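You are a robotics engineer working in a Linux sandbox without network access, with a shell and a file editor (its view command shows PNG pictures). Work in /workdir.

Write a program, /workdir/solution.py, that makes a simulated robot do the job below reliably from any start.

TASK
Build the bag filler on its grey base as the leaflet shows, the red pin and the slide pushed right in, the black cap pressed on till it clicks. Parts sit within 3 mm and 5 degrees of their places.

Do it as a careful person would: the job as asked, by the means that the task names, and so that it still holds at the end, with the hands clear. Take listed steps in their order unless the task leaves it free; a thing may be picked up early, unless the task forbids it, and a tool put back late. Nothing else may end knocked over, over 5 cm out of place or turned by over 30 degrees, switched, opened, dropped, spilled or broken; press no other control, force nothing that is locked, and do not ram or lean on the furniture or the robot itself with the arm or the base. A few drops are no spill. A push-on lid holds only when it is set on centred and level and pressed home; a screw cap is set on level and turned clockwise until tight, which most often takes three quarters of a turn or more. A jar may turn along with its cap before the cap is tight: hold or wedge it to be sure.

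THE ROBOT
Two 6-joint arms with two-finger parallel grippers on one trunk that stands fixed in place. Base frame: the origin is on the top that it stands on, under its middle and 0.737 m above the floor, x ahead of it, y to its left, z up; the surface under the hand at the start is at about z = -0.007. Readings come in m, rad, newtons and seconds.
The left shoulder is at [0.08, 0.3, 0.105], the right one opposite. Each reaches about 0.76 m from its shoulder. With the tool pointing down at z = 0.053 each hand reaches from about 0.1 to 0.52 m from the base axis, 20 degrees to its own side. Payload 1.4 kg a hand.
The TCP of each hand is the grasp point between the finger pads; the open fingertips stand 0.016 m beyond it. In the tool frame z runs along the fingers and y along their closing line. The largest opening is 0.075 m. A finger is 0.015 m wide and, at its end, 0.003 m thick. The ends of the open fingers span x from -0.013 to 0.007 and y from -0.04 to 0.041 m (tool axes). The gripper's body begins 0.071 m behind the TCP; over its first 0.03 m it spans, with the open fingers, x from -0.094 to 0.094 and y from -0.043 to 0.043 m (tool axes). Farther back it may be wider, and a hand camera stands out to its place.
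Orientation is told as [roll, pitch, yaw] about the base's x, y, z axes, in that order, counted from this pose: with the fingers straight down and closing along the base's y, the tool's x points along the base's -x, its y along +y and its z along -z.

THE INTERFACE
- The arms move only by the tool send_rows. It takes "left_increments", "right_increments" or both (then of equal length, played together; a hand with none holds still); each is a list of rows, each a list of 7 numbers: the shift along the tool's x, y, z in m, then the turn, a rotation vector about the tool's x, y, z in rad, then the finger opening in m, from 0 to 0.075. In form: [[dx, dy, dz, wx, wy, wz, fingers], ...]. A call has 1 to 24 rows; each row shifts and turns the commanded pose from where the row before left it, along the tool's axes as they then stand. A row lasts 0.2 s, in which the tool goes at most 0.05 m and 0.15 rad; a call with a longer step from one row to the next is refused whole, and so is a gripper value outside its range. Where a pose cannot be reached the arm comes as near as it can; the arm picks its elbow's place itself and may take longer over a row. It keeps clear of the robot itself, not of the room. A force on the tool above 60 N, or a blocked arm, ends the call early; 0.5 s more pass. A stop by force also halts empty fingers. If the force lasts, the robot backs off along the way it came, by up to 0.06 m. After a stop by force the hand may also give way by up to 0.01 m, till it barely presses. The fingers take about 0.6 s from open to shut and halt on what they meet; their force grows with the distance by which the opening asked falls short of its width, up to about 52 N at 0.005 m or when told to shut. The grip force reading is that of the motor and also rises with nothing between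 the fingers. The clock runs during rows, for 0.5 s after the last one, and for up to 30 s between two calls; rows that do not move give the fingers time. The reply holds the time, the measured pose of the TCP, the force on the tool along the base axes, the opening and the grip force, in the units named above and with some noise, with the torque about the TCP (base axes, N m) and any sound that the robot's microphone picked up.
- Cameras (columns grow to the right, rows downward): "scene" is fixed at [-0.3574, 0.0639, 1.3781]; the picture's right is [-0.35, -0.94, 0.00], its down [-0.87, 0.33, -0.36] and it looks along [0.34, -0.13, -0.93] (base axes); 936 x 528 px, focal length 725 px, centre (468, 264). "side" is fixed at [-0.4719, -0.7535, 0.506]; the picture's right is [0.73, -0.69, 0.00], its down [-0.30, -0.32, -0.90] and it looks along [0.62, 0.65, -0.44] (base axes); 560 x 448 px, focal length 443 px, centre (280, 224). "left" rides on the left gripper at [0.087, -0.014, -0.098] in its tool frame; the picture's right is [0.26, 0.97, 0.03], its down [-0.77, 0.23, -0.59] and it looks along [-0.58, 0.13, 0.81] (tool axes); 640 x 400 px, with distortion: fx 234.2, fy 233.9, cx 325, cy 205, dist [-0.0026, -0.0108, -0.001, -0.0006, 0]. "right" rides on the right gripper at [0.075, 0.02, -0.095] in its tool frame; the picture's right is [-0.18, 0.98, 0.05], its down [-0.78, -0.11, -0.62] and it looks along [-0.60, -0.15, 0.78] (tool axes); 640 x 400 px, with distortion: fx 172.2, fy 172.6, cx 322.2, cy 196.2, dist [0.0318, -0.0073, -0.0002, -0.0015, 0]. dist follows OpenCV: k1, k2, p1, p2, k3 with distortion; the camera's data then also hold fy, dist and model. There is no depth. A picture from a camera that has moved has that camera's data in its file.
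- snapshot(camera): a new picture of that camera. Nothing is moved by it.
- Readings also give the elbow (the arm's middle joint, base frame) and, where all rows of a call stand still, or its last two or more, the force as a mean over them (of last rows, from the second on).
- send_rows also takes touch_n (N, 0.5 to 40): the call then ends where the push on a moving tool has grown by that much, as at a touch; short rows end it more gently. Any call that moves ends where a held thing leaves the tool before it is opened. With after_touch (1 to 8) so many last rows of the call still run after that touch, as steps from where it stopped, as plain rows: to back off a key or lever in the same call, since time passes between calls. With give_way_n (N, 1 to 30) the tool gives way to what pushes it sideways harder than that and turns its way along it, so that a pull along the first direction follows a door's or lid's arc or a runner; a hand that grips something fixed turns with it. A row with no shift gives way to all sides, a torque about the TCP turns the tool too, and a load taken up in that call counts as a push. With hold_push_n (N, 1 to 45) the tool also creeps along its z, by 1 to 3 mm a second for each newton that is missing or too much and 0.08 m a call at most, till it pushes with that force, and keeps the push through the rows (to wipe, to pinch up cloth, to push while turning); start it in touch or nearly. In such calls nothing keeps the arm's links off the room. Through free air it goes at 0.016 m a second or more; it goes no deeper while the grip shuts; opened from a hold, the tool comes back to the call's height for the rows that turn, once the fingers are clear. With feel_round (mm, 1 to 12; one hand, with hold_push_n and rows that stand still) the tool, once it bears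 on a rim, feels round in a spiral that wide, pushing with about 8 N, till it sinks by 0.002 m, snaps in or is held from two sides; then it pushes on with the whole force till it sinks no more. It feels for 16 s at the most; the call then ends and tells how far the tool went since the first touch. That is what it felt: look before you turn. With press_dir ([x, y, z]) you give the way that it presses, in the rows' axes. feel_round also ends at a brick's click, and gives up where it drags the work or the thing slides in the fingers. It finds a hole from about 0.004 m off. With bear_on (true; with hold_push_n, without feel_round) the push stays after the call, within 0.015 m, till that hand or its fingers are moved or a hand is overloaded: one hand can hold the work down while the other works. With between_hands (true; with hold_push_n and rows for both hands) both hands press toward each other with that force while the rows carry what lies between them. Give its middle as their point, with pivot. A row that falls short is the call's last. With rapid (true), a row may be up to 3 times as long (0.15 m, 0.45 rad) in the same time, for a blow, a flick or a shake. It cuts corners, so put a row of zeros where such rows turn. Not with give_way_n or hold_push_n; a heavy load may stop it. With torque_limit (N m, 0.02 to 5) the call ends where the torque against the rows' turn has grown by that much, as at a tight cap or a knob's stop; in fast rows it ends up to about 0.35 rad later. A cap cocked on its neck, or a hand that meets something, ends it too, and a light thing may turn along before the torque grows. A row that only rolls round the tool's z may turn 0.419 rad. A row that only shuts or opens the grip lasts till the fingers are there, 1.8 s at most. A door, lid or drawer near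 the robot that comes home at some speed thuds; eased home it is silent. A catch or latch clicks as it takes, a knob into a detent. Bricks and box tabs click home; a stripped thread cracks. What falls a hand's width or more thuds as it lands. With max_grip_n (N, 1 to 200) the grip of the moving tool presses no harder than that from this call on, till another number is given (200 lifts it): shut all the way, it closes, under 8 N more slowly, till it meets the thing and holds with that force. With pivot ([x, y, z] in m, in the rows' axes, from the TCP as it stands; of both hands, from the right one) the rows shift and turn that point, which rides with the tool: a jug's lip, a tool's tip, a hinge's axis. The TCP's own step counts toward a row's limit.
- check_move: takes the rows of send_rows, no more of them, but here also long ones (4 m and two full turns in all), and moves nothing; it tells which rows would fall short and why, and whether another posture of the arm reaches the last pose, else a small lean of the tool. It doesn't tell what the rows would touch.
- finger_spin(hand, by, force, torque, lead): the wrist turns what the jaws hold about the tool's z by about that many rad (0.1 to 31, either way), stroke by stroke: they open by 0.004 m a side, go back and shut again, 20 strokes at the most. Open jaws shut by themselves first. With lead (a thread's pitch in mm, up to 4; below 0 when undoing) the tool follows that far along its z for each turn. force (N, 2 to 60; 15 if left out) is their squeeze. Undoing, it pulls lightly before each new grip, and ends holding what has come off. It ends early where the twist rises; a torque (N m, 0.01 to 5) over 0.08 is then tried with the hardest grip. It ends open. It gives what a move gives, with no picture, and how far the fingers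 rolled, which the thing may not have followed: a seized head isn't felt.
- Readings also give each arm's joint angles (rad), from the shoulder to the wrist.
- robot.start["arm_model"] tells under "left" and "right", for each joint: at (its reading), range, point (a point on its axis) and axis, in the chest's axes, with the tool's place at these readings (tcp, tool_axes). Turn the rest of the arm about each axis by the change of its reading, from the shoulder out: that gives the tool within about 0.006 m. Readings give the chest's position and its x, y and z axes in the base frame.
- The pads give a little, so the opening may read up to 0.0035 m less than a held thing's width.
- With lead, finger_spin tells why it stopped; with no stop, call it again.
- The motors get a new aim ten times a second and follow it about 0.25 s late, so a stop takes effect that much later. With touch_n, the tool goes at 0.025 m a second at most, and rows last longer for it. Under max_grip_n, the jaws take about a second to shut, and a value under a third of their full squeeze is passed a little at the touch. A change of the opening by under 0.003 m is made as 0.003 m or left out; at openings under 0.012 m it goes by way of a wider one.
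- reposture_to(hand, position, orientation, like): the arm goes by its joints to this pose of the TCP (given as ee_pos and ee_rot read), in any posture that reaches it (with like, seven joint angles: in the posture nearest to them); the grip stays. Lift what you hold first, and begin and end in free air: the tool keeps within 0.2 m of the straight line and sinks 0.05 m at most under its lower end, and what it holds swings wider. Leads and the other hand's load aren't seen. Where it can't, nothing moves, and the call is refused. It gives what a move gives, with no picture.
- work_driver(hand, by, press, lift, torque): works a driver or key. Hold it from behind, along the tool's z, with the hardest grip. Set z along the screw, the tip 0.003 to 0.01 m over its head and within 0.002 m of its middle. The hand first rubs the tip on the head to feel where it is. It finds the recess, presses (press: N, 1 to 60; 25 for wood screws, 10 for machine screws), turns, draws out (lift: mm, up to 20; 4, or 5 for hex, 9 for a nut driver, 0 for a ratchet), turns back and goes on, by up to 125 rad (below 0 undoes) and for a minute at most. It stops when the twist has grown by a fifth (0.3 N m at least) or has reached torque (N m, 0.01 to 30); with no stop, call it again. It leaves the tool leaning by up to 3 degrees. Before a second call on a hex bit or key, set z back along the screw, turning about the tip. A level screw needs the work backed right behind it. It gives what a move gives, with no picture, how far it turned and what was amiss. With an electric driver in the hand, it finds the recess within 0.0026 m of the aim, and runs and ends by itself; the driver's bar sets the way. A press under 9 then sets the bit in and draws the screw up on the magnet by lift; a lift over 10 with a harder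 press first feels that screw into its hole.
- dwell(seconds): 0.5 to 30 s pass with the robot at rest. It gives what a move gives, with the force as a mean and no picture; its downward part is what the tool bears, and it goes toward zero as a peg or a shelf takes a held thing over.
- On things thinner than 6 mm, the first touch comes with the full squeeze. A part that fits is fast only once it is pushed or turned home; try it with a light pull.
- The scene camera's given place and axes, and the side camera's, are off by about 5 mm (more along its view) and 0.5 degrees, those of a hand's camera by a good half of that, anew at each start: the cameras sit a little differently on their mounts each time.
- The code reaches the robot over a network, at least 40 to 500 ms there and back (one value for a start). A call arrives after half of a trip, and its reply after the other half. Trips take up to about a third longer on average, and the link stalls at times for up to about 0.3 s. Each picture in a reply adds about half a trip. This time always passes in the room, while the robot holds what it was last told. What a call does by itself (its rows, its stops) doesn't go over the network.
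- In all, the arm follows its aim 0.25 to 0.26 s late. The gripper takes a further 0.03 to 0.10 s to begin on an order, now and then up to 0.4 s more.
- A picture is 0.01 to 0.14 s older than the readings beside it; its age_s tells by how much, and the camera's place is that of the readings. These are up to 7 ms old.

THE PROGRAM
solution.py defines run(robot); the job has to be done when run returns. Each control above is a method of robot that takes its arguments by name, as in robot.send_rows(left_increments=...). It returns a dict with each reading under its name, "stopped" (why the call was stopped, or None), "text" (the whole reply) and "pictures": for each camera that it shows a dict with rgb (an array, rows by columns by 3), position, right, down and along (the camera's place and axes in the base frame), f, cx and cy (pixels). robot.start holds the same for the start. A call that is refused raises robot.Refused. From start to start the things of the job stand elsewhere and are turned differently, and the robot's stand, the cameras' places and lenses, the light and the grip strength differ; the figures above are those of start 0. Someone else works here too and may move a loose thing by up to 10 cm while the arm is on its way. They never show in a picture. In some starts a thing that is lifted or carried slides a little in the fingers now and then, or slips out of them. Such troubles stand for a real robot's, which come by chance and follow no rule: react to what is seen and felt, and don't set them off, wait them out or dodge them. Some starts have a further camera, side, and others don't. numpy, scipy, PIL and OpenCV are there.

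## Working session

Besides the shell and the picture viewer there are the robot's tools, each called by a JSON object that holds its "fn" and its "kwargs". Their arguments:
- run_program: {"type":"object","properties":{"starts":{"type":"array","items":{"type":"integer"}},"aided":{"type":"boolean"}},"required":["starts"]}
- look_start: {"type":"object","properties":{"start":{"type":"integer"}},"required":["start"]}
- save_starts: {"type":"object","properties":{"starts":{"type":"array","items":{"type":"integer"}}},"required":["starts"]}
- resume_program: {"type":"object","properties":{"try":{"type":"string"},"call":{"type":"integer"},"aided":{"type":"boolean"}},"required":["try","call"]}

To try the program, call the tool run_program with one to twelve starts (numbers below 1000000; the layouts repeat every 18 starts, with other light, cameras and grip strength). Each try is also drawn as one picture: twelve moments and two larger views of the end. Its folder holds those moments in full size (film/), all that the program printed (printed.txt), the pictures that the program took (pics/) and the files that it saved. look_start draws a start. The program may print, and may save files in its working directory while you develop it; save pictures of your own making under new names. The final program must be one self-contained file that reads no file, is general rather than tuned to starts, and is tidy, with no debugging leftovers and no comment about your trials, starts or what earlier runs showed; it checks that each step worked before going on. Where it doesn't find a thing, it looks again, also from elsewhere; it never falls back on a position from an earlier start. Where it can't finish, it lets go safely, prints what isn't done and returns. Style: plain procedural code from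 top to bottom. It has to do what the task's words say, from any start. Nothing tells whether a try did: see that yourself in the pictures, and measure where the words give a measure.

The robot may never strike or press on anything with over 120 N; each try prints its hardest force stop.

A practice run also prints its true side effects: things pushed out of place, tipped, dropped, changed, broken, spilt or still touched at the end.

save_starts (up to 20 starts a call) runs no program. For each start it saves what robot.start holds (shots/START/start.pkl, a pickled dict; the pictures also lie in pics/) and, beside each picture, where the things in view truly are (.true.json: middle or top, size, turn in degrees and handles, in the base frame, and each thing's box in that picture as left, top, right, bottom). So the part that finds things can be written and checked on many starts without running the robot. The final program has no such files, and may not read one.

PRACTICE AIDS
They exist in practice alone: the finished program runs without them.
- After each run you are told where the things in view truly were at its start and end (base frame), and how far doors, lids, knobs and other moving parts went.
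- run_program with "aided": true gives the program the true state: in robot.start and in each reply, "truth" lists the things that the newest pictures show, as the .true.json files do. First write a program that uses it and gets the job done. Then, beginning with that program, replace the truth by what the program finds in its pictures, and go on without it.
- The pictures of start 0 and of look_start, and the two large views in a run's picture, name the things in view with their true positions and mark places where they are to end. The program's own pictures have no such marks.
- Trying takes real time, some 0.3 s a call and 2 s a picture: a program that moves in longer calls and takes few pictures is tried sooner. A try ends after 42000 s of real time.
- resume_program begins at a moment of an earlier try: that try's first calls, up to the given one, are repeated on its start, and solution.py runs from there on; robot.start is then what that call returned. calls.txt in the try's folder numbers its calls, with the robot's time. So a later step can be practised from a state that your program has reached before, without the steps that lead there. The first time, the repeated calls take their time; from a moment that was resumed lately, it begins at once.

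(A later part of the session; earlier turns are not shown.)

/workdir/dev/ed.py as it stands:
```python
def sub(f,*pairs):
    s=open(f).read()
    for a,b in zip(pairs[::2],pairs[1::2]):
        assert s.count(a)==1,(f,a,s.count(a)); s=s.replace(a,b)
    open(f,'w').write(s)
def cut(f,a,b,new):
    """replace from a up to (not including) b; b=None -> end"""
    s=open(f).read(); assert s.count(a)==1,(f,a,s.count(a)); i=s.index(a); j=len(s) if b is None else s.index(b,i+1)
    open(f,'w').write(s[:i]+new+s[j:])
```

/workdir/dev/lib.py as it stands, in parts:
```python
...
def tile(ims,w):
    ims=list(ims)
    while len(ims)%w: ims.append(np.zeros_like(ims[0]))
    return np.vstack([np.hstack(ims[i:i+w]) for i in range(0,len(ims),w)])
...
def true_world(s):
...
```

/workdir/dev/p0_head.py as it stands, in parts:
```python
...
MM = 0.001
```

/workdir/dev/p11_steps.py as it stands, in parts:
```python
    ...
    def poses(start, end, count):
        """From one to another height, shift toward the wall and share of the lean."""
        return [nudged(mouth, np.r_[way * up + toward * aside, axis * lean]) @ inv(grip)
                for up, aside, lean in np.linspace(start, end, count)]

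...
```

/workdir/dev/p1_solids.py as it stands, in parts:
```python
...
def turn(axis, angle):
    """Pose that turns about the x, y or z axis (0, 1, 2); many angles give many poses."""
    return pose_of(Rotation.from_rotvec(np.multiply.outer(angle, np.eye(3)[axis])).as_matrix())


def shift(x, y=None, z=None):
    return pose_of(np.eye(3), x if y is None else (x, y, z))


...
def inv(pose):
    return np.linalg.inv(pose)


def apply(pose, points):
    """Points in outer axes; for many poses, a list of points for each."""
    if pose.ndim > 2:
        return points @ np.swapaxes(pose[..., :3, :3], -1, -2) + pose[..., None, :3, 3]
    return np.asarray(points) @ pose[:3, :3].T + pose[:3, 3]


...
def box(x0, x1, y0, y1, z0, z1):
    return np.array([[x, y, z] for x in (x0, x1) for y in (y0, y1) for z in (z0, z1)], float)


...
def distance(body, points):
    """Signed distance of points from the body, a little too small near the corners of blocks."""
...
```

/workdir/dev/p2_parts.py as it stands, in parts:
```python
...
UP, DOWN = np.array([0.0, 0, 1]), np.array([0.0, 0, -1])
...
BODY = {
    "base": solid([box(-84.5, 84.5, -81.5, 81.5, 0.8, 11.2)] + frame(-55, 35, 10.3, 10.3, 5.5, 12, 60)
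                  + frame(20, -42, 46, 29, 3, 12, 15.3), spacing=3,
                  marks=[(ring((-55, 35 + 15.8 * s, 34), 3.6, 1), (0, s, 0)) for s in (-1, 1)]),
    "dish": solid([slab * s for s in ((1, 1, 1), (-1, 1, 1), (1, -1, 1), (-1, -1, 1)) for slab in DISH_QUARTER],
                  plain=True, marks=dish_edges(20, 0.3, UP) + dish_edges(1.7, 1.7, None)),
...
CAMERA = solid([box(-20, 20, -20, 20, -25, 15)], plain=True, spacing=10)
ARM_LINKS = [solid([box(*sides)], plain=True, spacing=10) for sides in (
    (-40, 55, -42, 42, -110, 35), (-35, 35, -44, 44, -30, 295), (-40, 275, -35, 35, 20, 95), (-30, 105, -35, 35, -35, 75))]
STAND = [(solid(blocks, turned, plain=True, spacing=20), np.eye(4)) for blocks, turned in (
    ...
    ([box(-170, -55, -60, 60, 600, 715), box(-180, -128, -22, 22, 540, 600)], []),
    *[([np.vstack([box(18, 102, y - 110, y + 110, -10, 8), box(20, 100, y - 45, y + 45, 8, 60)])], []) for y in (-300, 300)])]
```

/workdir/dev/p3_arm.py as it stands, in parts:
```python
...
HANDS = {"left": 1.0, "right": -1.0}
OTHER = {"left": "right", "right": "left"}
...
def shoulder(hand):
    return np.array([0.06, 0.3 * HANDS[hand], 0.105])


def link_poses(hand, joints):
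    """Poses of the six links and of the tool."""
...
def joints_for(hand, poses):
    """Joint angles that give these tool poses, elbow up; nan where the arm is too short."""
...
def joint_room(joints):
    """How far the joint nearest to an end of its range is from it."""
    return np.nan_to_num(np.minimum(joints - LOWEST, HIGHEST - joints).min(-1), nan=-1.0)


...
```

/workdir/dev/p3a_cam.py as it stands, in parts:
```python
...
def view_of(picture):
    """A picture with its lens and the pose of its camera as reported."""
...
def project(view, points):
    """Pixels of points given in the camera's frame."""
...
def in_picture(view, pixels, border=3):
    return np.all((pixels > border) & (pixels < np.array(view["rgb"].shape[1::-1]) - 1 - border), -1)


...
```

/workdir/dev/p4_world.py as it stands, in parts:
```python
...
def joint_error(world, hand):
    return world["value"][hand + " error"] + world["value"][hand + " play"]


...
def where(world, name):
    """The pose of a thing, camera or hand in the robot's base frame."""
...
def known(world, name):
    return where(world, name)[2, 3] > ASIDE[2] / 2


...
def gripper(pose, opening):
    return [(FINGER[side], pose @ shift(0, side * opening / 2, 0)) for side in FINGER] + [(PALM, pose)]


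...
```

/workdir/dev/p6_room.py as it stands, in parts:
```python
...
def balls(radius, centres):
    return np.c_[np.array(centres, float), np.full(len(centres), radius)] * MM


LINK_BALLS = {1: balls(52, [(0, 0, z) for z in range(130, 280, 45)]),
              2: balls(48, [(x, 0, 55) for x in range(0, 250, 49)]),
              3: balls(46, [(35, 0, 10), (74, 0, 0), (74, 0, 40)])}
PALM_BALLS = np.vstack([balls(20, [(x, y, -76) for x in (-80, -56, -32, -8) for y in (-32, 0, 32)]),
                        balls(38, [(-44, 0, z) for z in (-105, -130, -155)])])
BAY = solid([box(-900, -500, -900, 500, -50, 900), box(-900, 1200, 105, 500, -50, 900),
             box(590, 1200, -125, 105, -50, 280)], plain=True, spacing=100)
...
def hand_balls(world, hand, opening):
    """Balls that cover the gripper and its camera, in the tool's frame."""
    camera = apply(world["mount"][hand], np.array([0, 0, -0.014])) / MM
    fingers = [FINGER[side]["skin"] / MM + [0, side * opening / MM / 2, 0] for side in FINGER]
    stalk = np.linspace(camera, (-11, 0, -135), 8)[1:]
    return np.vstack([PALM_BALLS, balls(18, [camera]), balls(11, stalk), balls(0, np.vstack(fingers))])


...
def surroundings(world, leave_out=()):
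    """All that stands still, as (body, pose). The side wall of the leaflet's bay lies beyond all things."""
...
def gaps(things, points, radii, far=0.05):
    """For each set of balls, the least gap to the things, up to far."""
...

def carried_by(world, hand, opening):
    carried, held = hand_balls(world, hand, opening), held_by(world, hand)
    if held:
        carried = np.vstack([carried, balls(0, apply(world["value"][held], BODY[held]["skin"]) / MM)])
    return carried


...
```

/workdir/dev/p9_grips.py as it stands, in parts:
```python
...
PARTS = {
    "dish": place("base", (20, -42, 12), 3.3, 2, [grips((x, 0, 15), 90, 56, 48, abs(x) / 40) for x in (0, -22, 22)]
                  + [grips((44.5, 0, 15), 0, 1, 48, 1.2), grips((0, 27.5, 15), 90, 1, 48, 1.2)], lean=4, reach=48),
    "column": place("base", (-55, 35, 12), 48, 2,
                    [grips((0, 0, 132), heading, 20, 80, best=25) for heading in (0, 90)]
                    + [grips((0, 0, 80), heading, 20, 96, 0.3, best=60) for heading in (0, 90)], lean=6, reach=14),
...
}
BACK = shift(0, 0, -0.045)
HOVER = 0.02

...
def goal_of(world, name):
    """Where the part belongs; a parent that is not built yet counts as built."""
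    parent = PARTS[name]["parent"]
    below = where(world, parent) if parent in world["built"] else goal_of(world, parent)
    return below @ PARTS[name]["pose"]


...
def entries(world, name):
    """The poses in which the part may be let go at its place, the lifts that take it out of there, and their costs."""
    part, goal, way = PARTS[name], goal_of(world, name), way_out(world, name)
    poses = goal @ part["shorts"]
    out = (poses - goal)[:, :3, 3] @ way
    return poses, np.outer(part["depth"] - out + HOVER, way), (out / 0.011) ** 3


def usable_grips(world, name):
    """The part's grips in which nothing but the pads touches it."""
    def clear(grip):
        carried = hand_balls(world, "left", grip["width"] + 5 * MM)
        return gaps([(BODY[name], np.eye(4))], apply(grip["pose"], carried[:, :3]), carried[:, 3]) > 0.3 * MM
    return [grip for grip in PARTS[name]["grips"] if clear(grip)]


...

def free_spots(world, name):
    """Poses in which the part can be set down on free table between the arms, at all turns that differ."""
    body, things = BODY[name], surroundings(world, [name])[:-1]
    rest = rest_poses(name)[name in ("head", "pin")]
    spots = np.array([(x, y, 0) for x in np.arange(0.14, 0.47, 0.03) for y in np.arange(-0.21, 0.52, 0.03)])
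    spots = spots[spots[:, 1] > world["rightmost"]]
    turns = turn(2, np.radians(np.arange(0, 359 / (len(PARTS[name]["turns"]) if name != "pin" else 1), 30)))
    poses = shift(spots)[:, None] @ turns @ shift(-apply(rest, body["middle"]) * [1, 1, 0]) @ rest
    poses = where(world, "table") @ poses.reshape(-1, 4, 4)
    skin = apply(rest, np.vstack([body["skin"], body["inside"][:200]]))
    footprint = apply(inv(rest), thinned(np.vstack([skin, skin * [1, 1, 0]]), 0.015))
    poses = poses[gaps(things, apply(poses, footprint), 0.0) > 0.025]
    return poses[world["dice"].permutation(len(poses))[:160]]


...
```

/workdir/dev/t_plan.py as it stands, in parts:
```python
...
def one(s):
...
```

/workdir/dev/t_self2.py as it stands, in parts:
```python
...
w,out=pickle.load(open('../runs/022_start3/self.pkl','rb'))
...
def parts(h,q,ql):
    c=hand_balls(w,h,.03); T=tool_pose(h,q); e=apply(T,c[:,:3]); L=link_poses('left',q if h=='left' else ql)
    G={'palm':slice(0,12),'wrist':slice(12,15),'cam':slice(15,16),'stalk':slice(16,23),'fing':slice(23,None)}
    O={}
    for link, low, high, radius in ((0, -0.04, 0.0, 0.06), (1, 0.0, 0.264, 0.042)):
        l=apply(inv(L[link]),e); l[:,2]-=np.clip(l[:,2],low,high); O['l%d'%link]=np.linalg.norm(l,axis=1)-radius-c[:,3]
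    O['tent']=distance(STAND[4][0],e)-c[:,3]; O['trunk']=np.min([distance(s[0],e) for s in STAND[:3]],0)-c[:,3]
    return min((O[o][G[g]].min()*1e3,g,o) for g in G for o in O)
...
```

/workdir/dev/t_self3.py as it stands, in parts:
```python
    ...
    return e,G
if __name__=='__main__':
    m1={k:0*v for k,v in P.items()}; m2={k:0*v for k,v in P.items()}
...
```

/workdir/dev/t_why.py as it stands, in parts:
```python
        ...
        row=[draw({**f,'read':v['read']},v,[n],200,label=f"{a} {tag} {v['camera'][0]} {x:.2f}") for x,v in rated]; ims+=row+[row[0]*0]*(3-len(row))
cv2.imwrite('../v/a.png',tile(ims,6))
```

```bash
cd /workdir/dev; export OMP_NUM_THREADS=1 OPENBLAS_NUM_THREADS=1; cat > t.py <<'E'
from t_self2 import *
N=['f-','f+','palm','L0','L1','L2','L3','cam']
def near(q,ql,op=.04):
    c=hand_balls(w,'right',.03); L=link_poses('right',q); e=np.vstack([apply(L[-1],c[:,:3])]+[apply(L[i],b[:,:3]) for i,b in LINK_BALLS.items()]); r=np.r_[c[:,3],np.concatenate([b[:,3] for b in LINK_BALLS.values()])]
    nm=['palm']*12+['wrist']*3+['cam']+['stalk']*7+['fing']*(len(c)-23)+sum([['l%d'%i]*len(b) for i,b in LINK_BALLS.items()],[])
    O=link_poses('left',ql); th=gripper(O[-1],op)+list(zip(ARM_LINKS,O))+[(CAMERA,O[-1]@w['mount']['left'])]
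    D=np.array([distance(b,apply(inv(p),e))-r for b,p in th]); i,j=np.unravel_index(D.argmin(),D.shape)
    return round(D.min()*1e3),N[i],nm[j],(apply(inv(th[i][1]),e[j])*1e3).round().astype(int).tolist(),round(r[j]*1e3)
R=collections.defaultdict(list)
for h,q,ql,y,i in S:
    if y==2 and (i>=700 or parts(h,q,ql)[0]>14): a=near(q,ql); R[a[1:3]].append((a[0],a[3]))
for k in sorted(R): print(k,sorted(R[k])[::-1][:7],len(R[k]))
R=collections.defaultdict(list)
for h,q,ql,y,i in S:
    if y==0 and i>=700: a=near(q,ql); R[a[1:3]].append(a[0])
print({k:(min(v),len(v)) for k,v in R.items()})
c=collections.Counter()
for i,(h,J,t,ql,op) in enumerate(out):
    m=re.search(r'short: row ([\d, ]+) \(row (\d+): ([^;]*); short by ([\d.]+) m',t)
    if m and 'other arm' in m.group(3) and int(m.group(2))<=3:
        c[m.group(1)[:8]]+=1
        if int(m.group(2))==3: print(i,m.group(4),near(J[0],ql))
print(c)
E
python3 t.py
```

```text
('L1', 'l3') [(27, [4, -117, 35]), (8, [13, -98, 79]), (7, [37, -97, 54])] 3
('L2', 'fing') [(12, [268, -47, 84])] 1
('L2', 'l3') [(14, [326, -95, 39])] 1
('L3', 'cam') [(23, [82, 14, 116]), (5, [60, 44, 98]), (-1, [46, -42, 92])] 3
('L3', 'fing') [(20, [81, -55, -52]), (13, [116, 48, 88]), (12, [113, -44, 87]), (9, [108, -44, 84]), (5, [106, -40, 74]), (2, [80, -37, 53])] 6
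('L3', 'l3') [(9, [113, -90, 56]), (8, [114, -28, 129]), (4, [40, -38, 125]), (1, [85, -76, 122]), (0, [41, -79, 121]), (-2, [122, -79, 108]), (-2, [118, -79, 114])] 10
('L3', 'palm') [(22, [100, -67, 117]), (21, [60, 12, 116]), (19, [21, 10, 114]), (15, [78, -17, 110]), (15, [-30, -70, 86]), (5, [126, -11, 100]), (5, [79, -60, 65])] 15
('L3', 'stalk') [(15, [131, -57, 100])] 1
('f+', 'fing') [(14, [14, 50, -74])] 1
('f+', 'l3') [(-2, [-148, 92, -106])] 1
('f+', 'wrist') [(10, [-164, 78, -110])] 1
('f-', 'l3') [(16, [69, 30, 28]), (1, [41, -49, 23]), (-12, [-90, -70, -96])] 3
('f-', 'palm') [(9, [15, -72, -91])] 1
('palm', 'cam') [(-3, [-24, 65, -63])] 1
('palm', 'fing') [(23, [-119, 58, -41]), (13, [-96, -63, -59]), (10, [-104, 60, -53]), (-1, [-91, 43, -91])] 4
('palm', 'l2') [(16, [-160, -88, -23])] 1
('palm', 'l3') [(19, [-70, -98, -217]), (7, [-100, -86, -221]), (4, [-127, 74, -206]), (4, [-146, -81, -43]), (1, [-28, -93, -15]), (-5, [-9, 91, -56]), (-8, [-134, 38, -60])] 7
('palm', 'palm') [(13, [-67, -66, -232]), (8, [-80, -59, -228]), (4, [-76, -57, -215]), (-4, [-57, -49, -195]), (-5, [-80, -48, -175])] 5
{('palm', 'cam'): (-13, 35), ('L3', 'palm'): (-9, 42), ('palm', 'palm'): (-12, 61), ('f+', 'l3'): (-8, 8), ('f+', 'fing'): (-3, 8), ('palm', 'fing'): (-14, 96), ('L3', 'fing'): (-5, 23), ('L2', 'palm'): (11, 1), ('f-', 'palm'): (-17, 25), ('L3', 'l3'): (-13, 17), ('palm', 'l3'): (-22, 11), ('L3', 'cam'): (-5, 9), ('f-', 'cam'): (-12, 11), ('f-', 'fing'): (-10, 19), ('f-', 'l3'): (-9, 6), ('f+', 'cam'): (0, 13), ('f+', 'palm'): (-11, 11), ('palm', 'l2'): (11, 3), ('L3', 'l2'): (6, 3), ('f-', 'stalk'): (12, 1), ('cam', 'cam'): (-8, 15), ('cam', 'l3'): (-12, 34), ('cam', 'palm'): (-15, 59), ('cam', 'wrist'): (-16, 12), ('cam', 'fing'): (-16, 33), ('cam', 'stalk'):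 (5, 1), ('f-', 'wrist'): (10, 3), ('f+', 'l2'): (13, 1), ('f+', 'stalk'): (19, 1), ('palm', 'wrist'): (-5, 4)}
507 0.013 (2, 'f-', 'l3', [2, -12, 64], 46)
510 0.128 (-45, 'cam', 'l3', [-18, -21, 11], 46)
513 0.164 (-1, 'f-', 'l3', [52, 15, -4], 46)
517 0.163 (-16, 'L0', 'l3', [85, -41, 46], 46)
526 0.142 (-14, 'palm', 'l3', [40, -23, -40], 46)
532 0.161 (-41, 'L1', 'stalk', [5, -2, 61], 11)
534 0.119 (-43, 'L1', 'stalk', [0, -12, 53], 11)
541 0.022 (-12, 'L0', 'fing', [41, 30, -37], 0)
543 0.038 (-15, 'f-', 'l3', [6, -7, 47], 46)
549 0.228 (-53, 'L0', 'l3', [48, -5, 12], 46)
552 0.112 (-26, 'f-', 'l3', [27, -11, -18], 46)
573 0.162 (-11, 'L0', 'palm', [64, 22, -18], 20)
574 0.123 (6, 'f-', 'l3', [59, 18, 47], 46)
576 0.22 (-52, 'L1', 'l3', [29, -21, 88], 46)
588 0.231 (-70, 'L1', 'l3', [11, -15, 36], 46)
591 0.103 (-22, 'L0', 'fing', [33, 17, -2], 0)
593 0.103 (-31, 'L0', 'cam', [40, -29, -45], 18)
596 0.187 (-22, 'L0', 'stalk', [44, 31, -49], 11)
605 0.148 (-9, 'L0', 'l2', [94, -79, 46], 48)
606 0.068 (-40, 'f-', 'l3', [-8, -8, 18], 46)
607 0.024 (-17, 'f-', 'l3', [-7, -7, 45], 46)
611 0.114 (-7, 'L1', 'l2', [76, -81, -49], 48)
623 0.128 (-3, 'f-', 'l3', [50, 4, 11], 46)
628 0.233 (-60, 'L1', 'l3', [21, -22, 91], 46)
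635 0.158 (-13, 'f-', 'l3', [40, 9, -16], 46)
650 0.132 (-22, 'f-', 'l3', [31, -5, -23], 46)
657 0.014 (-17, 'f-', 'l3', [-16, -14, 45], 46)
659 0.129 (-9, 'f-', 'l3', [44, -4, -14], 46)
660 0.139 (5, 'L0', 'l2', [108, -83, 48], 48)
661 0.209 (-18, 'L0', 'wrist', [75, 14, 54], 38)
670 0.154 (-11, 'f-', 'l3', [42, 13, -3], 46)
689 0.139 (-7, 'L1', 'palm', [48, -1, -33], 20)
734 0.13 (37, 'L2', 'l3', [163, -118, 13], 46)
874 0.214 (32, 'cam', 'l2', [79, -100, -47], 48)
958 0.165 (35, 'palm', 'palm', [63, 94, -103], 20)
Counter({'3, 4, 5,': 35, '2, 3, 4,': 11})
```

```bash
cd /workdir/dev; export OMP_NUM_THREADS=1 OPENBLAS_NUM_THREADS=1; cat ed.py; cat t_plan.py t_pin.py; sed -n '/def true_world/,/^def /p' lib.py; grep -n "room(\|plan_carry\|destination(\|usable_grips\|STAND" p*.py; cat p10b_survey.py
```

```text
def sub(f,*pairs):
    s=open(f).read()
    for a,b in zip(pairs[::2],pairs[1::2]):
        assert s.count(a)==1,(f,a,s.count(a)); s=s.replace(a,b)
    open(f,'w').write(s)
def cut(f,a,b,new):
    """replace from a up to (not including) b; b=None -> end"""
    s=open(f).read(); assert s.count(a)==1,(f,a,s.count(a)); i=s.index(a); j=len(s) if b is None else s.index(b,i+1)
    open(f,'w').write(s[:i]+new+s[j:])
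from lib import *
def one(s):
    w=true_world(s); out=[]; t0=time.time()
    for n in PARTS:
        txt=''
        for k in range(3):
            p=plan_carry(w,n)
            if p is None: txt+='NONE'; break
            z=p['grip']['pose'][:3,2]
            txt+=f"{p['hand'][0]}{np.degrees(np.arccos(abs(z[2]))):.0f}"+(f":{p['cost']:.1f}" if not len(p['spots']) else '>')
            if not len(p['spots']): break
            w['value'][n]=inv(where(w,'table'))@p['spots'][0]
        if p and PARTS[n]['force']:
            believe(w,n,p['hand'],inv(p['grip']['pose']),spread(1,1,1,1,1,1)); e=destination(w,n,p,*entries(w,n)); sh=inv(goal_of(w,n))@e
            believe(w,n,PARTS[n]['parent'],PARTS[n]['pose']@sh,spread(1,1,1,1,1,1)); c,ax,_=min([plan_press(w,h,n) for h in HANDS],key=lambda r:r[0])
            txt+=f" s{np.linalg.norm(sh[:3,3])*1e3:.0f}"*(n=='pin')+f" p{c:.1f}"+(f"/{np.degrees(np.arccos(-ax[2,2])):.0f}" if n=='cap' else '')
        believe(w,n,PARTS[n]['parent'],PARTS[n]['pose'],spread(1,1,1,1,1,1)); w['built'].append(n); out.append(txt)
    return f'{s%18:2d} '+' | '.join(out)+f' {time.time()-t0:.0f}s'
from multiprocessing import Pool
print(*PARTS)
with Pool(2) as p:
    for l in p.imap(one,list(map(int,sys.argv[1:])) or LAYOUTS): print(l,flush=True)
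from lib import *
for s,key in [((9,'there'),(15,'here'))[int(sys.argv[1])]]:
    w=true_world(s)
    for n in ('dish','column'): believe(w,n,PARTS[n]['parent'],PARTS[n]['pose'],spread(1,1,1,1,1,1)); w['built'].append(n)
    n='pin'; holds=usable_grips(w,n); names={id(b):k for k,b in {**BODY,'table':TABLE,'bay':BAY,'link0':ARM_LINKS[0]}.items()}
    for h in HANDS:
        things=surroundings(w,[n])+arm_links(w,OTHER[h])[:1]
        at=site(w,h,n,holds,*((where(w,n)[None],UP*.05,0) if key=='here' else entries(w,n))); res=[]
        for p,g,k in zip(*np.nonzero(np.isfinite(at['costs']))):
            if p not in (0,3,5): continue
            tool=at['tools'][p,g,k]; stages=np.array([tool, tool @ shift(0, 0, -0.015), tool @ BACK, shift(at['lifts'][p]) @ tool]); J=joints_for(h,stages); car=hand_balls(w,h,holds[g]['opening'])
            res.append((room(h,J,car,things).min(),p,g,k,J,car))
        seen=set()
        for m,p,g,k,J,car in sorted(res,key=lambda r:-r[0]):
            key2=(p,round(float(np.degrees(np.arcsin(holds[g]['pose'][2,2])))),int(np.sign(holds[g]['pose'][2,0])))
            if key2 in seen or len(seen)>5: continue
            seen.add(key2)
            why={names.get(id(t[0]),'stand'):(room(h,J,car,[t])*1e3).round().tolist() for t in things if room(h,J,car,[t]).min()<min(.006,room(h,J,car,[]).min())}
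            print(s,h,f'{m*1e3:.1f}',*key2,'z',at['tools'][p,g,k][:3,2],'self',(room(h,J,car,[])*1e3).round(),why)
def true_world(s):
    w=new_world(Stub(s)); T={}
    for k in STARTS:
        if k%18==s%18: T={**truth(k),**T}
    T.update(truth(s)); z=T['base']['foot_top_z'][0]; w['value']['table']=shift(0,0,z); d=spread(1,1,.3,.2,.2,1)
    for n,t in T.items():
        p=true_pose(n,t)
        if n=='column' and t['tilt']>45: p=shift(t['centre'])@turn(2,np.radians(t['yaw']))@turn(0,np.pi/2)@shift(-BODY[n]['middle'])
        if n in('board','leaflet'): p[2,3]=z
        believe(w,n,'table',shift(0,0,-z)@p,d)
    if 'board' not in T: believe(w,'board','table',shift(where(w,'pin')[:3,3]*[1,1,0])@turn(2,np.radians(T['pin']['yaw']))@shift(.0705,.126,0),d)
    if 'leaflet' not in T: believe(w,'leaflet','table',shift(where(w,'base')[:3,3]*[1,1,0]+[.33,0,0])@turn(2,-1.62),d)
    w['doubtful']=set(); w['rightmost']=min(p[1,3] for _,p in placed(w)); return w
def plot(series,w=420,h=300,xl=None,yl=None,label=''):
p10_find.py:170:    batches, best, others = [], (enough, None), placed(world, ["board"]) * (name != "board") + STAND
p10b_survey.py:56:            if room(hand, joints[None], carried_by(world, hand, 0.075), surroundings(world))[0] < 0.025:
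p11_steps.py:96:        spot = destination(world, name, plan, spots, lift) if len(spots) else None
p11_steps.py:195:        entry = destination(world, name, plan, *entries(world, name))
p11_steps.py:251:    spare = joint_room(np.array([joints[0], joints[1], joints[0] + leads]) - joint_error(world, hand)).min(0)
p11_steps.py:267:        free = np.minimum(*[room(hand, stage[best], carried, surroundings(world, [name])) for stage in joints])
p12_main.py:5:    plan = plan_carry(world, name, 0.5 * max(attempt - 1, 0))
p2_parts.py:76:STAND = [(solid(blocks, turned, plain=True, spacing=20), np.eye(4)) for blocks, turned in (
p3_arm.py:51:def joint_room(joints):
p5_fit.py:5:    things = placed(world) + STAND
p6_room.py:31:    things = placed(world, list(leave_out) + [held_by(world, hand) for hand in HANDS]) + STAND
p6_room.py:66:def room(hand, joints, carried, things, floor=-np.inf):
p6_room.py:95:    tight, places = room(hand, ends, carried, things, floor) - 1.5 * MM, tool_pose(hand, ends)[:, :3, 3]
p6_room.py:99:        return room(hand, joints, carried, things, floor) > np.minimum((tight + 0.12 * away).min(1), 0.018)
p6_room.py:101:    if room(hand, ends, carried, things)[1] < -2.5 * MM:
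p6_room.py:109:        nodes = nodes[joint_room(nodes - joint_error(world, hand)) > 0.05]
p7_move.py:101:    return joint_room(joints - joint_error(world, hand)) > spare
p7_move.py:156:    free = room(hand, options, carried_by(world, hand, 0.075), surroundings(world) + other_arm(world, hand))
p8_look.py:62:        best += list(some[room(hand, joints[some], carried_by(world, hand, 0.075), things + avoid, floor_of(world)) > 0.025][:40])
p9_grips.py:95:def usable_grips(world, name):
p9_grips.py:118:    spare = joint_room(joints).min(0)
p9_grips.py:128:    free = room(hand, joints_for(hand, stages), np.vstack([carried, hand_balls(world, hand, grip["width"])]), things)
p9_grips.py:152:def plan_carry(world, name, whim=0.0):
p9_grips.py:157:    holds, things = usable_grips(world, name), surroundings(world, [name])
p9_grips.py:195:def destination(world, name, plan, poses, lifts, prices=0):
# ---------------------------------------------------------------- keeping track of where things are

OVERHEAD = [(0, 0, 1), (-1, 0, 1)]
SWINGS = [(0, 0), (-0.75, -0.65), (-1.5, -1.3)], [(0.7, 0.75), (1.35, 1.5)]


def look_over(world, name):
    """A close picture of the thing where it is believed to be, or None; and whether it shows the thing."""
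    view = look_at(world, HANDS, outline_of(world, name), OVERHEAD[name == "column":], 0.17 + BODY[name]["radius"] / 2)
    names = world["built"] if name == "base" else [name]
    if not view or not recognise(world, [view], names, [unsure(world, name, spread(6, 6, 1, 1, 1, 5))]):
        return view, False
    clear = prepared(world, view)
    return view, not clear or evidence(name, [(1.0, clear)], where(world, name))[0] > 0.45


def next_spot(world, name, views, last, looked):
    """Where to look for a lost thing: by turns where little is seen near its last place, and where it seems to be."""
    views = usable(world, views)
    if len(looked) % 2 and views:
        spots = likely_tiles(world, name, views, PATCHES[name][0][2] * MM, 0.04)
    else:
        spots = apply(where(world, "table"), TOP[::6, ::6].reshape(-1, 3) + 0.015 * UP)
        spots = spots[gaps(surroundings(world, ["board", "base"])[:-1], spots[:, None], 0.0) > 0.01]
        seen = np.minimum(sum(clarity(view, spots)[1] for view in views), 1)
        spots = spots[np.argsort(0.07 * len(looked) * seen + np.linalg.norm(spots - last, axis=1))]
    return next((spot for spot in spots if all(np.linalg.norm((spot - other)[:2]) > 0.07 for other in looked)), last)


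def locate(world, name, views=()):
    """Makes sure by a close look of where the thing is, and searches for it if it is not there. Tells whether it is found."""
    views, looked, last = list(views), [], where(world, name)[:3, 3] * [1, 1, 0]
    for _ in range(14):
        if known(world, name):
            view, there = look_over(world, name)
            if there:
                world["doubtful"].discard(name)
                return True
            forget(world, name)
        else:
            looked.append(next_spot(world, name, views, last, looked))
            view = look_at(world, HANDS, looked[-1] + 0.03 * about_z(6)[:, :3, 0], OVERHEAD, 0.26)
        views += [view] * bool(view) + [see(world, "scene")]
        world["doubtful"].add(name)
        if find(world, name, views) > 0.9:
            world["doubtful"].discard(name)
    return False


def look_round(world, swings):
    """Pictures from high over the table, with the arms swung in turn. The left one minds a wall not yet seen."""
    views = []
    for pair in swings:
        for hand, swing in zip(HANDS, pair):
            joints = LOOKOUT + np.eye(6)[0] * (min(swing, 0) if hand == "left" and not known(world, "leaflet") else swing)
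            if room(hand, joints[None], carried_by(world, hand, 0.075), surroundings(world))[0] < 0.025:
                joints = LOOKOUT
            if travel(world, hand, joints):
                views.append(see(world, hand))
        views.append(see(world, "scene"))
    return views


def survey(world):
    """Finds all things, and the arms' errors with them. Gives the names of the parts that are not found."""
    for hand in HANDS:
        fit_fingers(world, {**view_of(world["robot"].start["pictures"][hand]), "camera": hand + " camera"}, hand)
    views = [see(world, "scene")]
    for hand in HANDS:
        rise(world, hand)
    for swings, enough in zip(SWINGS, (0.9, 0.6)):
        fresh = look_round(world, swings)
        views += fresh
        for name in ("hopper", "spout", "head", "lid"):
            if not known(world, name) and find(world, name, views, 0.8, 2):
                world["doubtful"].discard(name)
        for view in fresh:
            if view["camera"] != "scene camera" and placed(world):
                recognise(world, [view], [name for name in BODY if known(world, name)])
        for name in ("board", "leaflet"):
            if not known(world, name):
                find(world, name, views, enough)
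    for name in ("base", "hopper", "spout", "head", "lid", "slide", "cover", "dish", "column", "cap", "pin"):
        if not known(world, name) and find(world, name, views) > 0.85 and name != "column":
            world["doubtful"].discard(name)
    doubtful = sorted(world["doubtful"], key=lambda name: -BODY[name]["corners"][:, 2].max())
    missing = [name for name in doubtful if not locate(world, name, views)]
    world["rightmost"] = min([pose[1, 3] for _, pose in placed(world)], default=0.0)
    for hand in HANDS if known(world, "base") else ():
        park(world, OTHER[hand])
        for side in ((0, HANDS[hand], 1.5), (-1, 0, 0.8)):
            view = look_at(world, [hand], outline_of(world, "base"), [side], 0.24)
            if view and not see_work(world, view) and not locate(world, "base"):
                return missing + ["base"]
    return missing


def check_table(world):
    """Looks from afar whether the work and the loose parts still lie where they did, and finds those that don't."""
    views = usable(world, [see(world, "scene")])
    for name in ["base"] + [name for name in PARTS if world["parent"][name] == "table" and known(world, name)]:
        pose = where(world, name)
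        rated = best_views([{**view, "things": [thing for thing in view["things"] if thing[0] is not BODY[name]]} for view in views],
                           apply(pose, BODY[name]["middle"]), BODY[name]["radius"])
        if rated and rated[0][0] > 0.6 and evidence(name, rated, pose)[0] < 0.25:
            locate(world, name)


def find_hole(world):
    """Turns the column's frame so that its cross hole runs along y, as close looks show. Tells whether they do."""
    near = np.stack(np.meshgrid([-1.5, 0, 1.5], 0, np.arange(-3, 3.1, 1.5)), -1).reshape(-1, 1, 3)
    darkness = np.full(2, np.nan)
    for rising in (0.6, 0.9, 0.4, 0.7):
        pose = where(world, "column")
        headings = np.pi / 4 + np.arange(4) * np.pi / 2 if np.isnan(darkness).sum() != 1 else np.pi * (np.isnan(darkness[0]) / 2 + np.arange(2))
        sides = (pose @ turn(2, headings))[:, :3, 0] + 0.7 * rising * UP
        view = look_at(world, HANDS, apply(pose, [(0, 0, 0.022), (0, 0, 0.04)]), sides, 0.15)
        if not view or not recognise(world, [view], ["column"]):
            continue
        camera = where(world, view["camera"])
        for i, face in enumerate(where(world, "column") @ about_z(4)):
            mouth = apply(face, [(0, 0.012, 0.022)])
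            if unit(camera[:3, 3] - mouth) @ face[:3, 1] > 0.35 and unhidden(camera[:3, 3], mouth, blockers(world, view)):
                inner, outer = (np.log(sample(view["tone"], project(view, apply(inv(camera) @ face, points * MM))).mean(2))
                                for points in (ring((0, 10, 22), radius, 1)[0] + near for radius in (1.7, 6)))
                darkness[i % 2] = np.fmax(darkness[i % 2], (np.quantile(outer, 0.25, axis=1) - inner.mean(1)).max())
        across = np.diff(np.nan_to_num(darkness, nan=0.05))[0]
        if abs(across) > 0.07:
            world["value"]["column"] = world["value"]["column"] @ turn(2, np.pi / 2 * (across > 0))
            return True
    return False
```

```bash
cd /workdir/dev; export OMP_NUM_THREADS=1 OPENBLAS_NUM_THREADS=1; mkdir -p bak7; cp p*.py bak7/; cat > t.py <<'E'
from ed import *
sub('p2_parts.py','''    (-40, 55, -42, 42, -110, 35), (-35, 35, -44, 44, -30, 295), (-40, 275, -35, 35, 20, 95), (-30, 105, -35, 35, -35, 75))]''',
'''    (-40, 55, -45, 45, -110, 35), (-38, 38, -50, 50, -30, 300), (-45, 285, -44, 44, 15, 100), (-35, 118, -45, 45, -48, 98))]''',
'''    *[([np.vstack([box(18, 102, y - 110, y + 110, -10, 8), box(20, 100, y - 45, y + 45, 8, 60)])], []) for y in (-300, 300)])]''',
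'''    *[([box(20, 100, y - 105, y + 105, -10, 22), box(20, 100, y - 42, y + 42, 22, 70)], []) for y in (-300, 300)])]''')
sub('p6_room.py','''balls(46, [(35, 0, 10), (74, 0, 0), (74, 0, 40)])}''','''balls(46, [(35, 0, 10), (74, 0, 0), (74, 0, 50), (20, 0, 45)])}''',
'''balls(20, [(x, y, -76) for x in (-80, -56, -32, -8) for y in (-32, 0, 32)]),
                        balls(38, [(-44, 0, z) for z in (-105, -130, -155)])])
''','''balls(20, [(x, y, -71) for x in (-80, -56, -32, -8) for y in (-27, 0, 27)]),
                        balls(36, [(-44, 0, z) for z in (-105, -130, -155)])])
''',
'''    camera = apply(world["mount"][hand], np.array([0, 0, -0.014])) / MM
''','''    camera = apply(world["mount"][hand], np.array([(-4, 6, -18), (-4, 6, -3)]) * MM) / MM
''','np.linspace(camera, (-11, 0, -135), 8)[1:]','np.linspace(camera[0], (-11, 0, -135), 8)[1:]','balls(18, [camera])','balls(16, camera)',
'room(hand, ends, carried, things, floor)','room(world, hand, ends, carried, things, floor)',
'return room(hand, joints, carried, things, floor)','return room(world, hand, joints, carried, things, floor)',
'if room(hand, ends, carried, things)','if room(world, hand, ends, carried, things)')
cut('p6_room.py','def room(','def carried_by','''def shoulder_room(world, hand, joints, carried):
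    """For each row of joint angles, the least gap between the balls and the zones round the arms' feet and shoulders
    that the robot keeps out of. Each zone is what lies within a radius of a box."""
    links = link_poses(hand, joints - joint_error(world, hand))
    zones = [(links[0], (8, 0, -3), (0, 27, 0), 41), (links[1], (0, 0, 22), (0, 0, 22), 51),
             (links[1], (0, 0, 132), (0, 0, 132), 42), (shift(shoulder(OTHER[hand])), (0, 0, 0), (15, 15, 0), 55)]
    zones += [(shift(shoulder(side)), (0, 0, -63), (11, 85, 0), 35) for side in HANDS]
    result = np.inf
    for pose, middle, half, radius in zones:
        beyond = np.maximum(np.abs(apply(inv(pose) @ links[-1], carried[:, :3]) / MM - middle) - half, 0)
        result = np.minimum(result, (np.sqrt(np.einsum("...i,...i", beyond, beyond)) - radius) * MM - carried[:, 3])
    return result.min(1)


def room(world, hand, joints, carried, things, floor=-np.inf):
    """For each row of joint angles, the least gap between the things and the arm with the balls that it carries."""
    links = link_poses(hand, joints)
    ends = apply(links[-1], carried[:, :3])
    points = np.concatenate([ends] + [apply(links[i], b[:, :3]) for i, b in LINK_BALLS.items()], 1)
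    radii = np.concatenate([carried[:, 3]] + [b[:, 3] for b in LINK_BALLS.values()])
    return np.min([gaps(things, points, radii), shoulder_room(world, hand, joints, carried),
                   (ends[..., 2] - carried[:, 3]).min(1) - floor], 0)


''')
sub('p10b_survey.py','room(hand,','room(world, hand,'); sub('p11_steps.py','room(hand,','room(world, hand,'); sub('p7_move.py','room(hand,','room(world, hand,'); sub('p8_look.py','room(hand,','room(world, hand,')
cut('p9_grips.py','def usable_grips','def free_spots','''def usable_grips(world, hand, name, whim):
    """The grips in which nothing but the pads touches the part.

    They cost more where the open fingers pass close by it, where the camera misses what lies before its leading end,
    and by chance, up to the whim."""
    part, body, result = PARTS[name], [(BODY[name], np.eye(4))], []
    view, before = view_of(world["robot"].start["pictures"][hand]), part["tip"] - 0.025 * part["way"] @ part["pose"][:3, :3]
    for grip in part["grips"]:
        shut, wide = (hand_balls(world, hand, opening) for opening in (grip["width"] + 5 * MM, grip["opening"]))
        beside = gaps(body, apply(grip["pose"] @ RETREAT, wide[:, :3]), wide[:, 3]).min()
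        if beside > MM and gaps(body, apply(grip["pose"], shut[:, :3]), shut[:, 3]) > 0.3 * MM:
            sees = in_picture(view, project(view, apply(inv(grip["pose"] @ world["mount"][hand]), [before])))[0]
            cost = grip["cost"] + shortage(beside, 6 * MM) + 1.2 * (not sees) + world["dice"].uniform(0, whim)
            result.append({**grip, "hand": hand, "cost": cost})
    return result


def shortage(gap, ample):
    return np.maximum(1 - gap / ample, 0) ** 2


def tool_costs(world, grip, tools, lifts, things, spare, margin):
    """What it costs to work at each tool pose, and to draw back or to lift from there; inf without reach or room."""
    hand, stages = grip["hand"], np.concatenate([tools @ RETREAT[:, None], [shift(lifts) @ tools]])
    joints = joints_for(hand, stages)
    slack, strain = joint_room(joints - joint_error(world, hand)).min(0), np.nan_to_num(joints[0] / [4, 3, 9, 9, 1.5, 3.5]) ** 2
    free = np.tile(np.where(slack > spare, 1.0, -1.0), (4, 1))
    wide, shut = (hand_balls(world, hand, grip[key]) for key in ("opening", "width"))
    for stage in (0, 2, 3, 1):
        left = free.min(0) > margin
        if left.any():
            free[stage, left] = room(world, hand, joints[stage, left], shut if stage == 3 else wide, things)
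    costs = (strain.sum(1) + 3 * np.maximum(0.25 - slack, 0) + shortage(free[1::2].min(0), 0.012)
             + 1.5 * shortage(free.min(0), 0.005))
    return np.where(free.min(0) > margin, costs, np.inf)


def work_costs(world, name, holds, poses, lifts, spare=0.08, margin=MM):
    """What it costs to hold the part at the poses and move it by their lifts; by grip, pose and symmetric turn."""
    things, turns = surroundings(world, [name]), PARTS[name]["turns"]
    costs, kinds = np.zeros((len(holds), len(poses), len(turns))), [(grip["hand"], grip["opening"]) for grip in holds]
    for kind in set(kinds):
        alike = [i for i in range(len(holds)) if kinds[i] == kind]
        for some in np.array_split(alike, min(len(alike), costs[alike].size // 4000 + 1)):
            tools = poses[:, None] @ turns @ np.array([holds[i]["pose"] for i in some])[:, None, None]
            moves = np.broadcast_to(np.reshape(lifts, (-1, 1, 3)), tools.shape[:3] + (3,))
            costs[some] = tool_costs(world, holds[some[0]], tools.reshape(-1, 4, 4), moves.reshape(-1, 3), things,
                                     spare, margin).reshape(tools.shape[:3])
    return costs


''')
sub('p9_grips.py','BACK = shift(0, 0, -0.045)\n','RETREAT = shift(np.outer([0, 0.015, 0.045], DOWN))\nBACK = RETREAT[-1]\n','[:160]]','[:100]]')
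cut('p9_grips.py','def plan_carry',None,'''def spot_costs(world, name, holds, costs, spots):
    """For each spot, the least cost of working there in one of the grips that have these costs already, and that grip."""
    order = np.argsort(costs + world["dice"].uniform(0, 1.5, len(costs)))[:np.isfinite(costs).sum()]
    order = order[:min(120, 900 // len(PARTS[name]["turns"]))]
    totals = work_costs(world, name, [holds[i] for i in order], spots, UP * 0.04).min(2) + costs[order, None]
    return totals.min(0), order[totals.argmin(0)]


def plan_carry(world, name, whim=0.0):
    """The best way to take the part to its place, or to a spot from which a new grip can take it there.

    Gives its cost, the grip, the symmetric turn of the part that goes with it, and the spot if there is one."""
    holds = [grip for hand in HANDS for grip in usable_grips(world, hand, name, whim)]
    prices, (poses, lifts, outs) = np.array([grip["cost"] for grip in holds]), entries(world, name)
    lift = UP * 0.05 if world["parent"][name] == "table" else lifts[0]
    here = work_costs(world, name, holds, where(world, name)[None], lift)[:, 0]
    taking = here.min(1) + prices
    giving = 1.5 * ((work_costs(world, name, holds, poses, lifts).min(2) + outs).min(1) + prices)
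    best, spots = (here.min(1) + giving).argmin(), free_spots(world, name)
    cost, stop = here[best].min() + giving[best], []
    if cost > taking.min() + giving.min() + 3.5 and len(spots):
        first, firsts = spot_costs(world, name, holds, taking, spots)
        totals = first + spot_costs(world, name, holds, giving, spots)[0] + 3
        if totals.min() < cost:
            cost, best, stop = totals.min(), firsts[totals.argmin()], [totals.argmin()]
    return {"cost": cost, "hand": holds[best]["hand"], "grip": holds[best], "lift": lift, "spots": spots[stop],
            "twist": PARTS[name]["turns"][here[best].argmin()], "ends": (taking.min(), giving.min())}


def destination(world, name, plan, poses, lifts, prices=0):
    """The best of the poses for letting go of the part as it is now held, or None. Turns the part's frame to suit."""
    grip = {**plan["grip"], "pose": inv(world["value"][name])}
    costs = work_costs(world, name, [grip], poses, lifts, 0.02, -1.5 * MM)[0] + np.reshape(prices, (-1, 1))
    pose, twist = np.unravel_index(costs.argmin(), costs.shape)
    if not np.isfinite(costs.min()):
        return None
    world["value"][name] = world["value"][name] @ inv(PARTS[name]["turns"][twist])
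    return poses[pose]


''')
sub('t_plan.py',"if p is None: txt+='NONE'; break","if not np.isfinite(p['cost']): txt+='NONE%.1f,%.1f'%p['ends']; p=None; break")
E
python3 t.py; sed -n 1,25p lib.py; time python3 t_plan.py
```

```text
import pickle,json,glob,os,sys,time
ORDER=open('/workdir/dev/order.txt').read().split()
for f in ORDER: exec(compile(open(f'/workdir/dev/{f}.py').read(),f,'exec'))
np.set_printoptions(precision=2,suppress=True,linewidth=200)
TRUE={'base':'filler base','dish':'spill dish','column':'filler column','pin':'red locking pin','head':'filler head','cap':'column cap','spout':'bag spout','slide':'portion slide','cover':'slide cover','hopper':'cracker hopper','lid':'hopper lid','board':'filler parts board','leaflet':'filler leaflet'}
def truth(s):
    out={}
    for f in glob.glob(f'/workdir/shots/{s}/pics/*.true.json'):
        for t in json.load(open(f))['things']: out[t['name']]=t
    return {n:out[k] for n,k in TRUE.items() if k in out}
def true_pose(n,t):
    R=turn(2,np.radians(t['yaw']))
    if n=='pin': R=R@turn(0,-np.pi/2)
    return shift(t['centre'])@R@shift(-BODY[n]['middle'])
class Stub:
    def __init__(s,n): s.start=pickle.load(open(f'/workdir/shots/{n}/start.pkl','rb'))
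STARTS=sorted(int(f.split('/')[-2]) for f in glob.glob('/workdir/shots/*/start.pkl'))
def tile(ims,w):
    ims=list(ims)
    while len(ims)%w: ims.append(np.zeros_like(ims[0]))
    return np.vstack([np.hstack(ims[i:i+w]) for i in range(0,len(ims),w)])
def draw(world,view,names,px=360,centre=None,size=None,label='',dots=True):
    cam=where(world,view['camera']); n=names[0]
    c=apply(where(world,n),BODY[n]['middle']) if centre is None else centre; size=size or BODY[n]['radius']*2.3+.01
    e=cam[:3,3]; z=unit(c-e); x=unit(np.cross(z,[0.001,0,1])); y=np.cross(z,x)
dish column pin head cap spout slide cover hopper lid
 0 r0:2.6 | r32>l40:0.6 | r82:6.1 s12 p1.3 | r32:2.6 | l32:1.9 p5.0/16 | r16:1.0 | r32:3.7 p1.8 | r24:1.1 | r32:1.4 | r40:2.3 22s
 1 l0:0.3 | l32:2.5 | l58:3.5 s3 p1.1 | l24:2.0 | l0>l24:1.4 p4.0/12 | l24:1.0 | l24:2.1 p0.7 | l24:1.4 | r48:1.9 | l40:2.4 26s
 2 r8:0.4 | l32:2.0 | l42:1.1 s3 p0.7 | l24:2.3 | l24:1.2 p5.8/19 | l16:0.5 | r32:1.9 p0.4 | r40:2.0 | r40:1.3 | l40:2.1 17s
 3 l16:0.9 | l24>l24:0.7 | l42:1.1 s3 p0.7 | l32:1.7 | l24:1.2 p6.4/22 | l24:0.7 | r24:1.7 p0.5 | l24:1.4 | r40:1.3 | r40:2.0 20s
 4 l0:2.3 | l40:2.2 | l58:1.9 s6 p0.6 | l8>l24:1.6 | l24:1.2 p4.8/14 | l16:0.4 | l0>l24:1.8 p0.7 | l8>l24:1.0 | l32:1.0 | l40:2.0 30s
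 5 r0:0.4 | l48:3.1 | r82:2.4 s3 p1.3 | l32:2.3 | r24:1.4 p4.3/12 | l24:1.2 | r32:3.7 p1.6 | r24:1.4 | r32:1.0 | r40:2.1 16s
 6 l0:0.4 | l32:0.2 | l58:1.5 s6 p0.7 | l24>l24:2.0 | l24:1.1 p4.8/14 | l16:1.6 | l48:3.2 p0.5 | l8>l24:1.3 | r40:1.7 | l40:2.2 30s
 7 l8:0.8 | l32:0.3 | l66:2.8 s6 p1.0 | l24:1.6 | l24:1.4 p4.4/13 | l16:0.6 | l24:2.1 p0.8 | l24:1.3 | l40:1.3 | l40:2.1 17s
 8 r0:0.3 | l40:0.6 | l66:1.5 s6 p0.8 | r40:2.3 | r24:1.2 p4.9/14 | r24:1.0 | r0>r24:1.6 p0.6 | r24:2.1 | r32:1.1 | r40:2.0 18s
 9 l8:0.6 | l40:3.0 | NONE0.4,5.2 | l0>l32:1.7 | l24:1.6 p4.0/12 | l16:1.0 | r0>l24:2.5 p1.3 | l16:1.5 | l40:1.5 | l48:2.6 20s
10 l0:0.5 | l40:0.3 | l50:2.1 s6 p0.7 | l8>l24:1.9 | l24:1.3 p4.5/13 | l8:0.8 | l0>l24:1.9 p0.9 | l24:1.1 | l32:1.2 | l40:2.0 21s
11 r16:0.6 | l56:3.9 | r82:3.6 s6 p1.6 | l32:2.2 | r32:2.0 p4.1/11 | r16:0.8 | r24:1.7 p1.9 | l32:1.5 | r32:1.0 | r40:2.0 13s
12 l0:0.3 | l32:0.2 | l58:1.9 s6 p0.8 | l32:1.8 | l24:1.3 p4.5/13 | l24:0.8 | l24:1.6 p0.6 | l8>l24:1.2 | r40:1.3 | l40:2.2 24s
13 l0:0.5 | l32:0.2 | l58:1.3 s6 p0.7 | l24>l24:2.0 | l24:1.4 p6.2/21 | l16:0.7 | r32:1.7 p0.5 | r40:4.4 | r40:1.3 | r40:2.0 19s
14 l0:0.4 | l32:0.3 | l42:1.5 s6 p0.9 | l8>l24:1.4 | l24:1.2 p4.6/13 | l16:0.4 | r0>l24:2.0 p0.6 | l32:4.2 | r48:1.9 | l40:2.0 20s
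15 l16:0.7 | l40:2.6 | NONEinf,1.3 | l32:2.3 | r32:1.6 p7.9/30 | r8>l24:0.7 | r32:2.2 p0.4 | l24:1.2 | r32:1.1 | r40:2.0 24s
16 l0:0.5 | l32>l24:0.2 | l42:1.1 s3 p0.7 | l24:1.5 | l24:2.4 p5.0/15 | l16:0.5 | r0>r32:1.9 p0.5 | l40>l24:1.4 | r40:1.3 | l40:2.1 28s
17 l8:0.4 | l24>l24:0.2 | l66:3.0 s6 p0.9 | l16>l24:1.5 | l24:1.5 p4.4/12 | l16:0.4 | l24:2.1 p0.6 | l8>l24:1.0 | l40:1.3 | l40:2.2 26s
real	3m19.318s
user	6m15.917s
sys	0m12.111s
```

```bash
cd /workdir/dev; export OMP_NUM_THREADS=1 OPENBLAS_NUM_THREADS=1; cat > t_map.py <<'E'
from lib import *
def topmap(w,label='',px=430):
    im=np.full((px,px*3//2,3),255,np.uint8); S=px/.68
    uv=lambda p:np.c_[(.51-p[:,1])*S,(.58-p[:,0])*S].astype(np.int32)
    for n in ['board']+[k for k in BODY if k!='board']:
        if known(w,n):
            P=uv(apply(where(w,n),BODY[n]['points']))
            for q in P: cv2.circle(im,tuple(map(int,q)),0,(0,0,255) if n=='pin' else (0,0,0),1)
            cv2.putText(im,n,tuple(map(int,P.mean(0))),0,.35,(200,0,0))
    for q in uv(apply(goal_of(w,'pin'),BODY['pin']['points'])): cv2.circle(im,tuple(map(int,q)),0,(0,160,0),1)
    for h in HANDS:
        c=uv(shoulder(h)[None])[0]; cv2.circle(im,tuple(map(int,c)),int(.07*S),(120,120,120),1); a=uv(shoulder(h)+np.array([[.046,.12,0],[-.046,-.12,0]])); cv2.rectangle(im,tuple(map(int,a[0])),tuple(map(int,a[1])),(120,120,120))
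    cv2.putText(im,label,(5,20),0,.7,(0,0,0)); im[-1]=0; im[:,-1]=0; return im
if __name__=='__main__': cv2.imwrite('../v/a.png',tile([topmap(true_world(int(s)),s) for s in sys.argv[1:]],2))
E
python3 t_map.py 0 9 15 1 5 11
```

```text
(no output)
```

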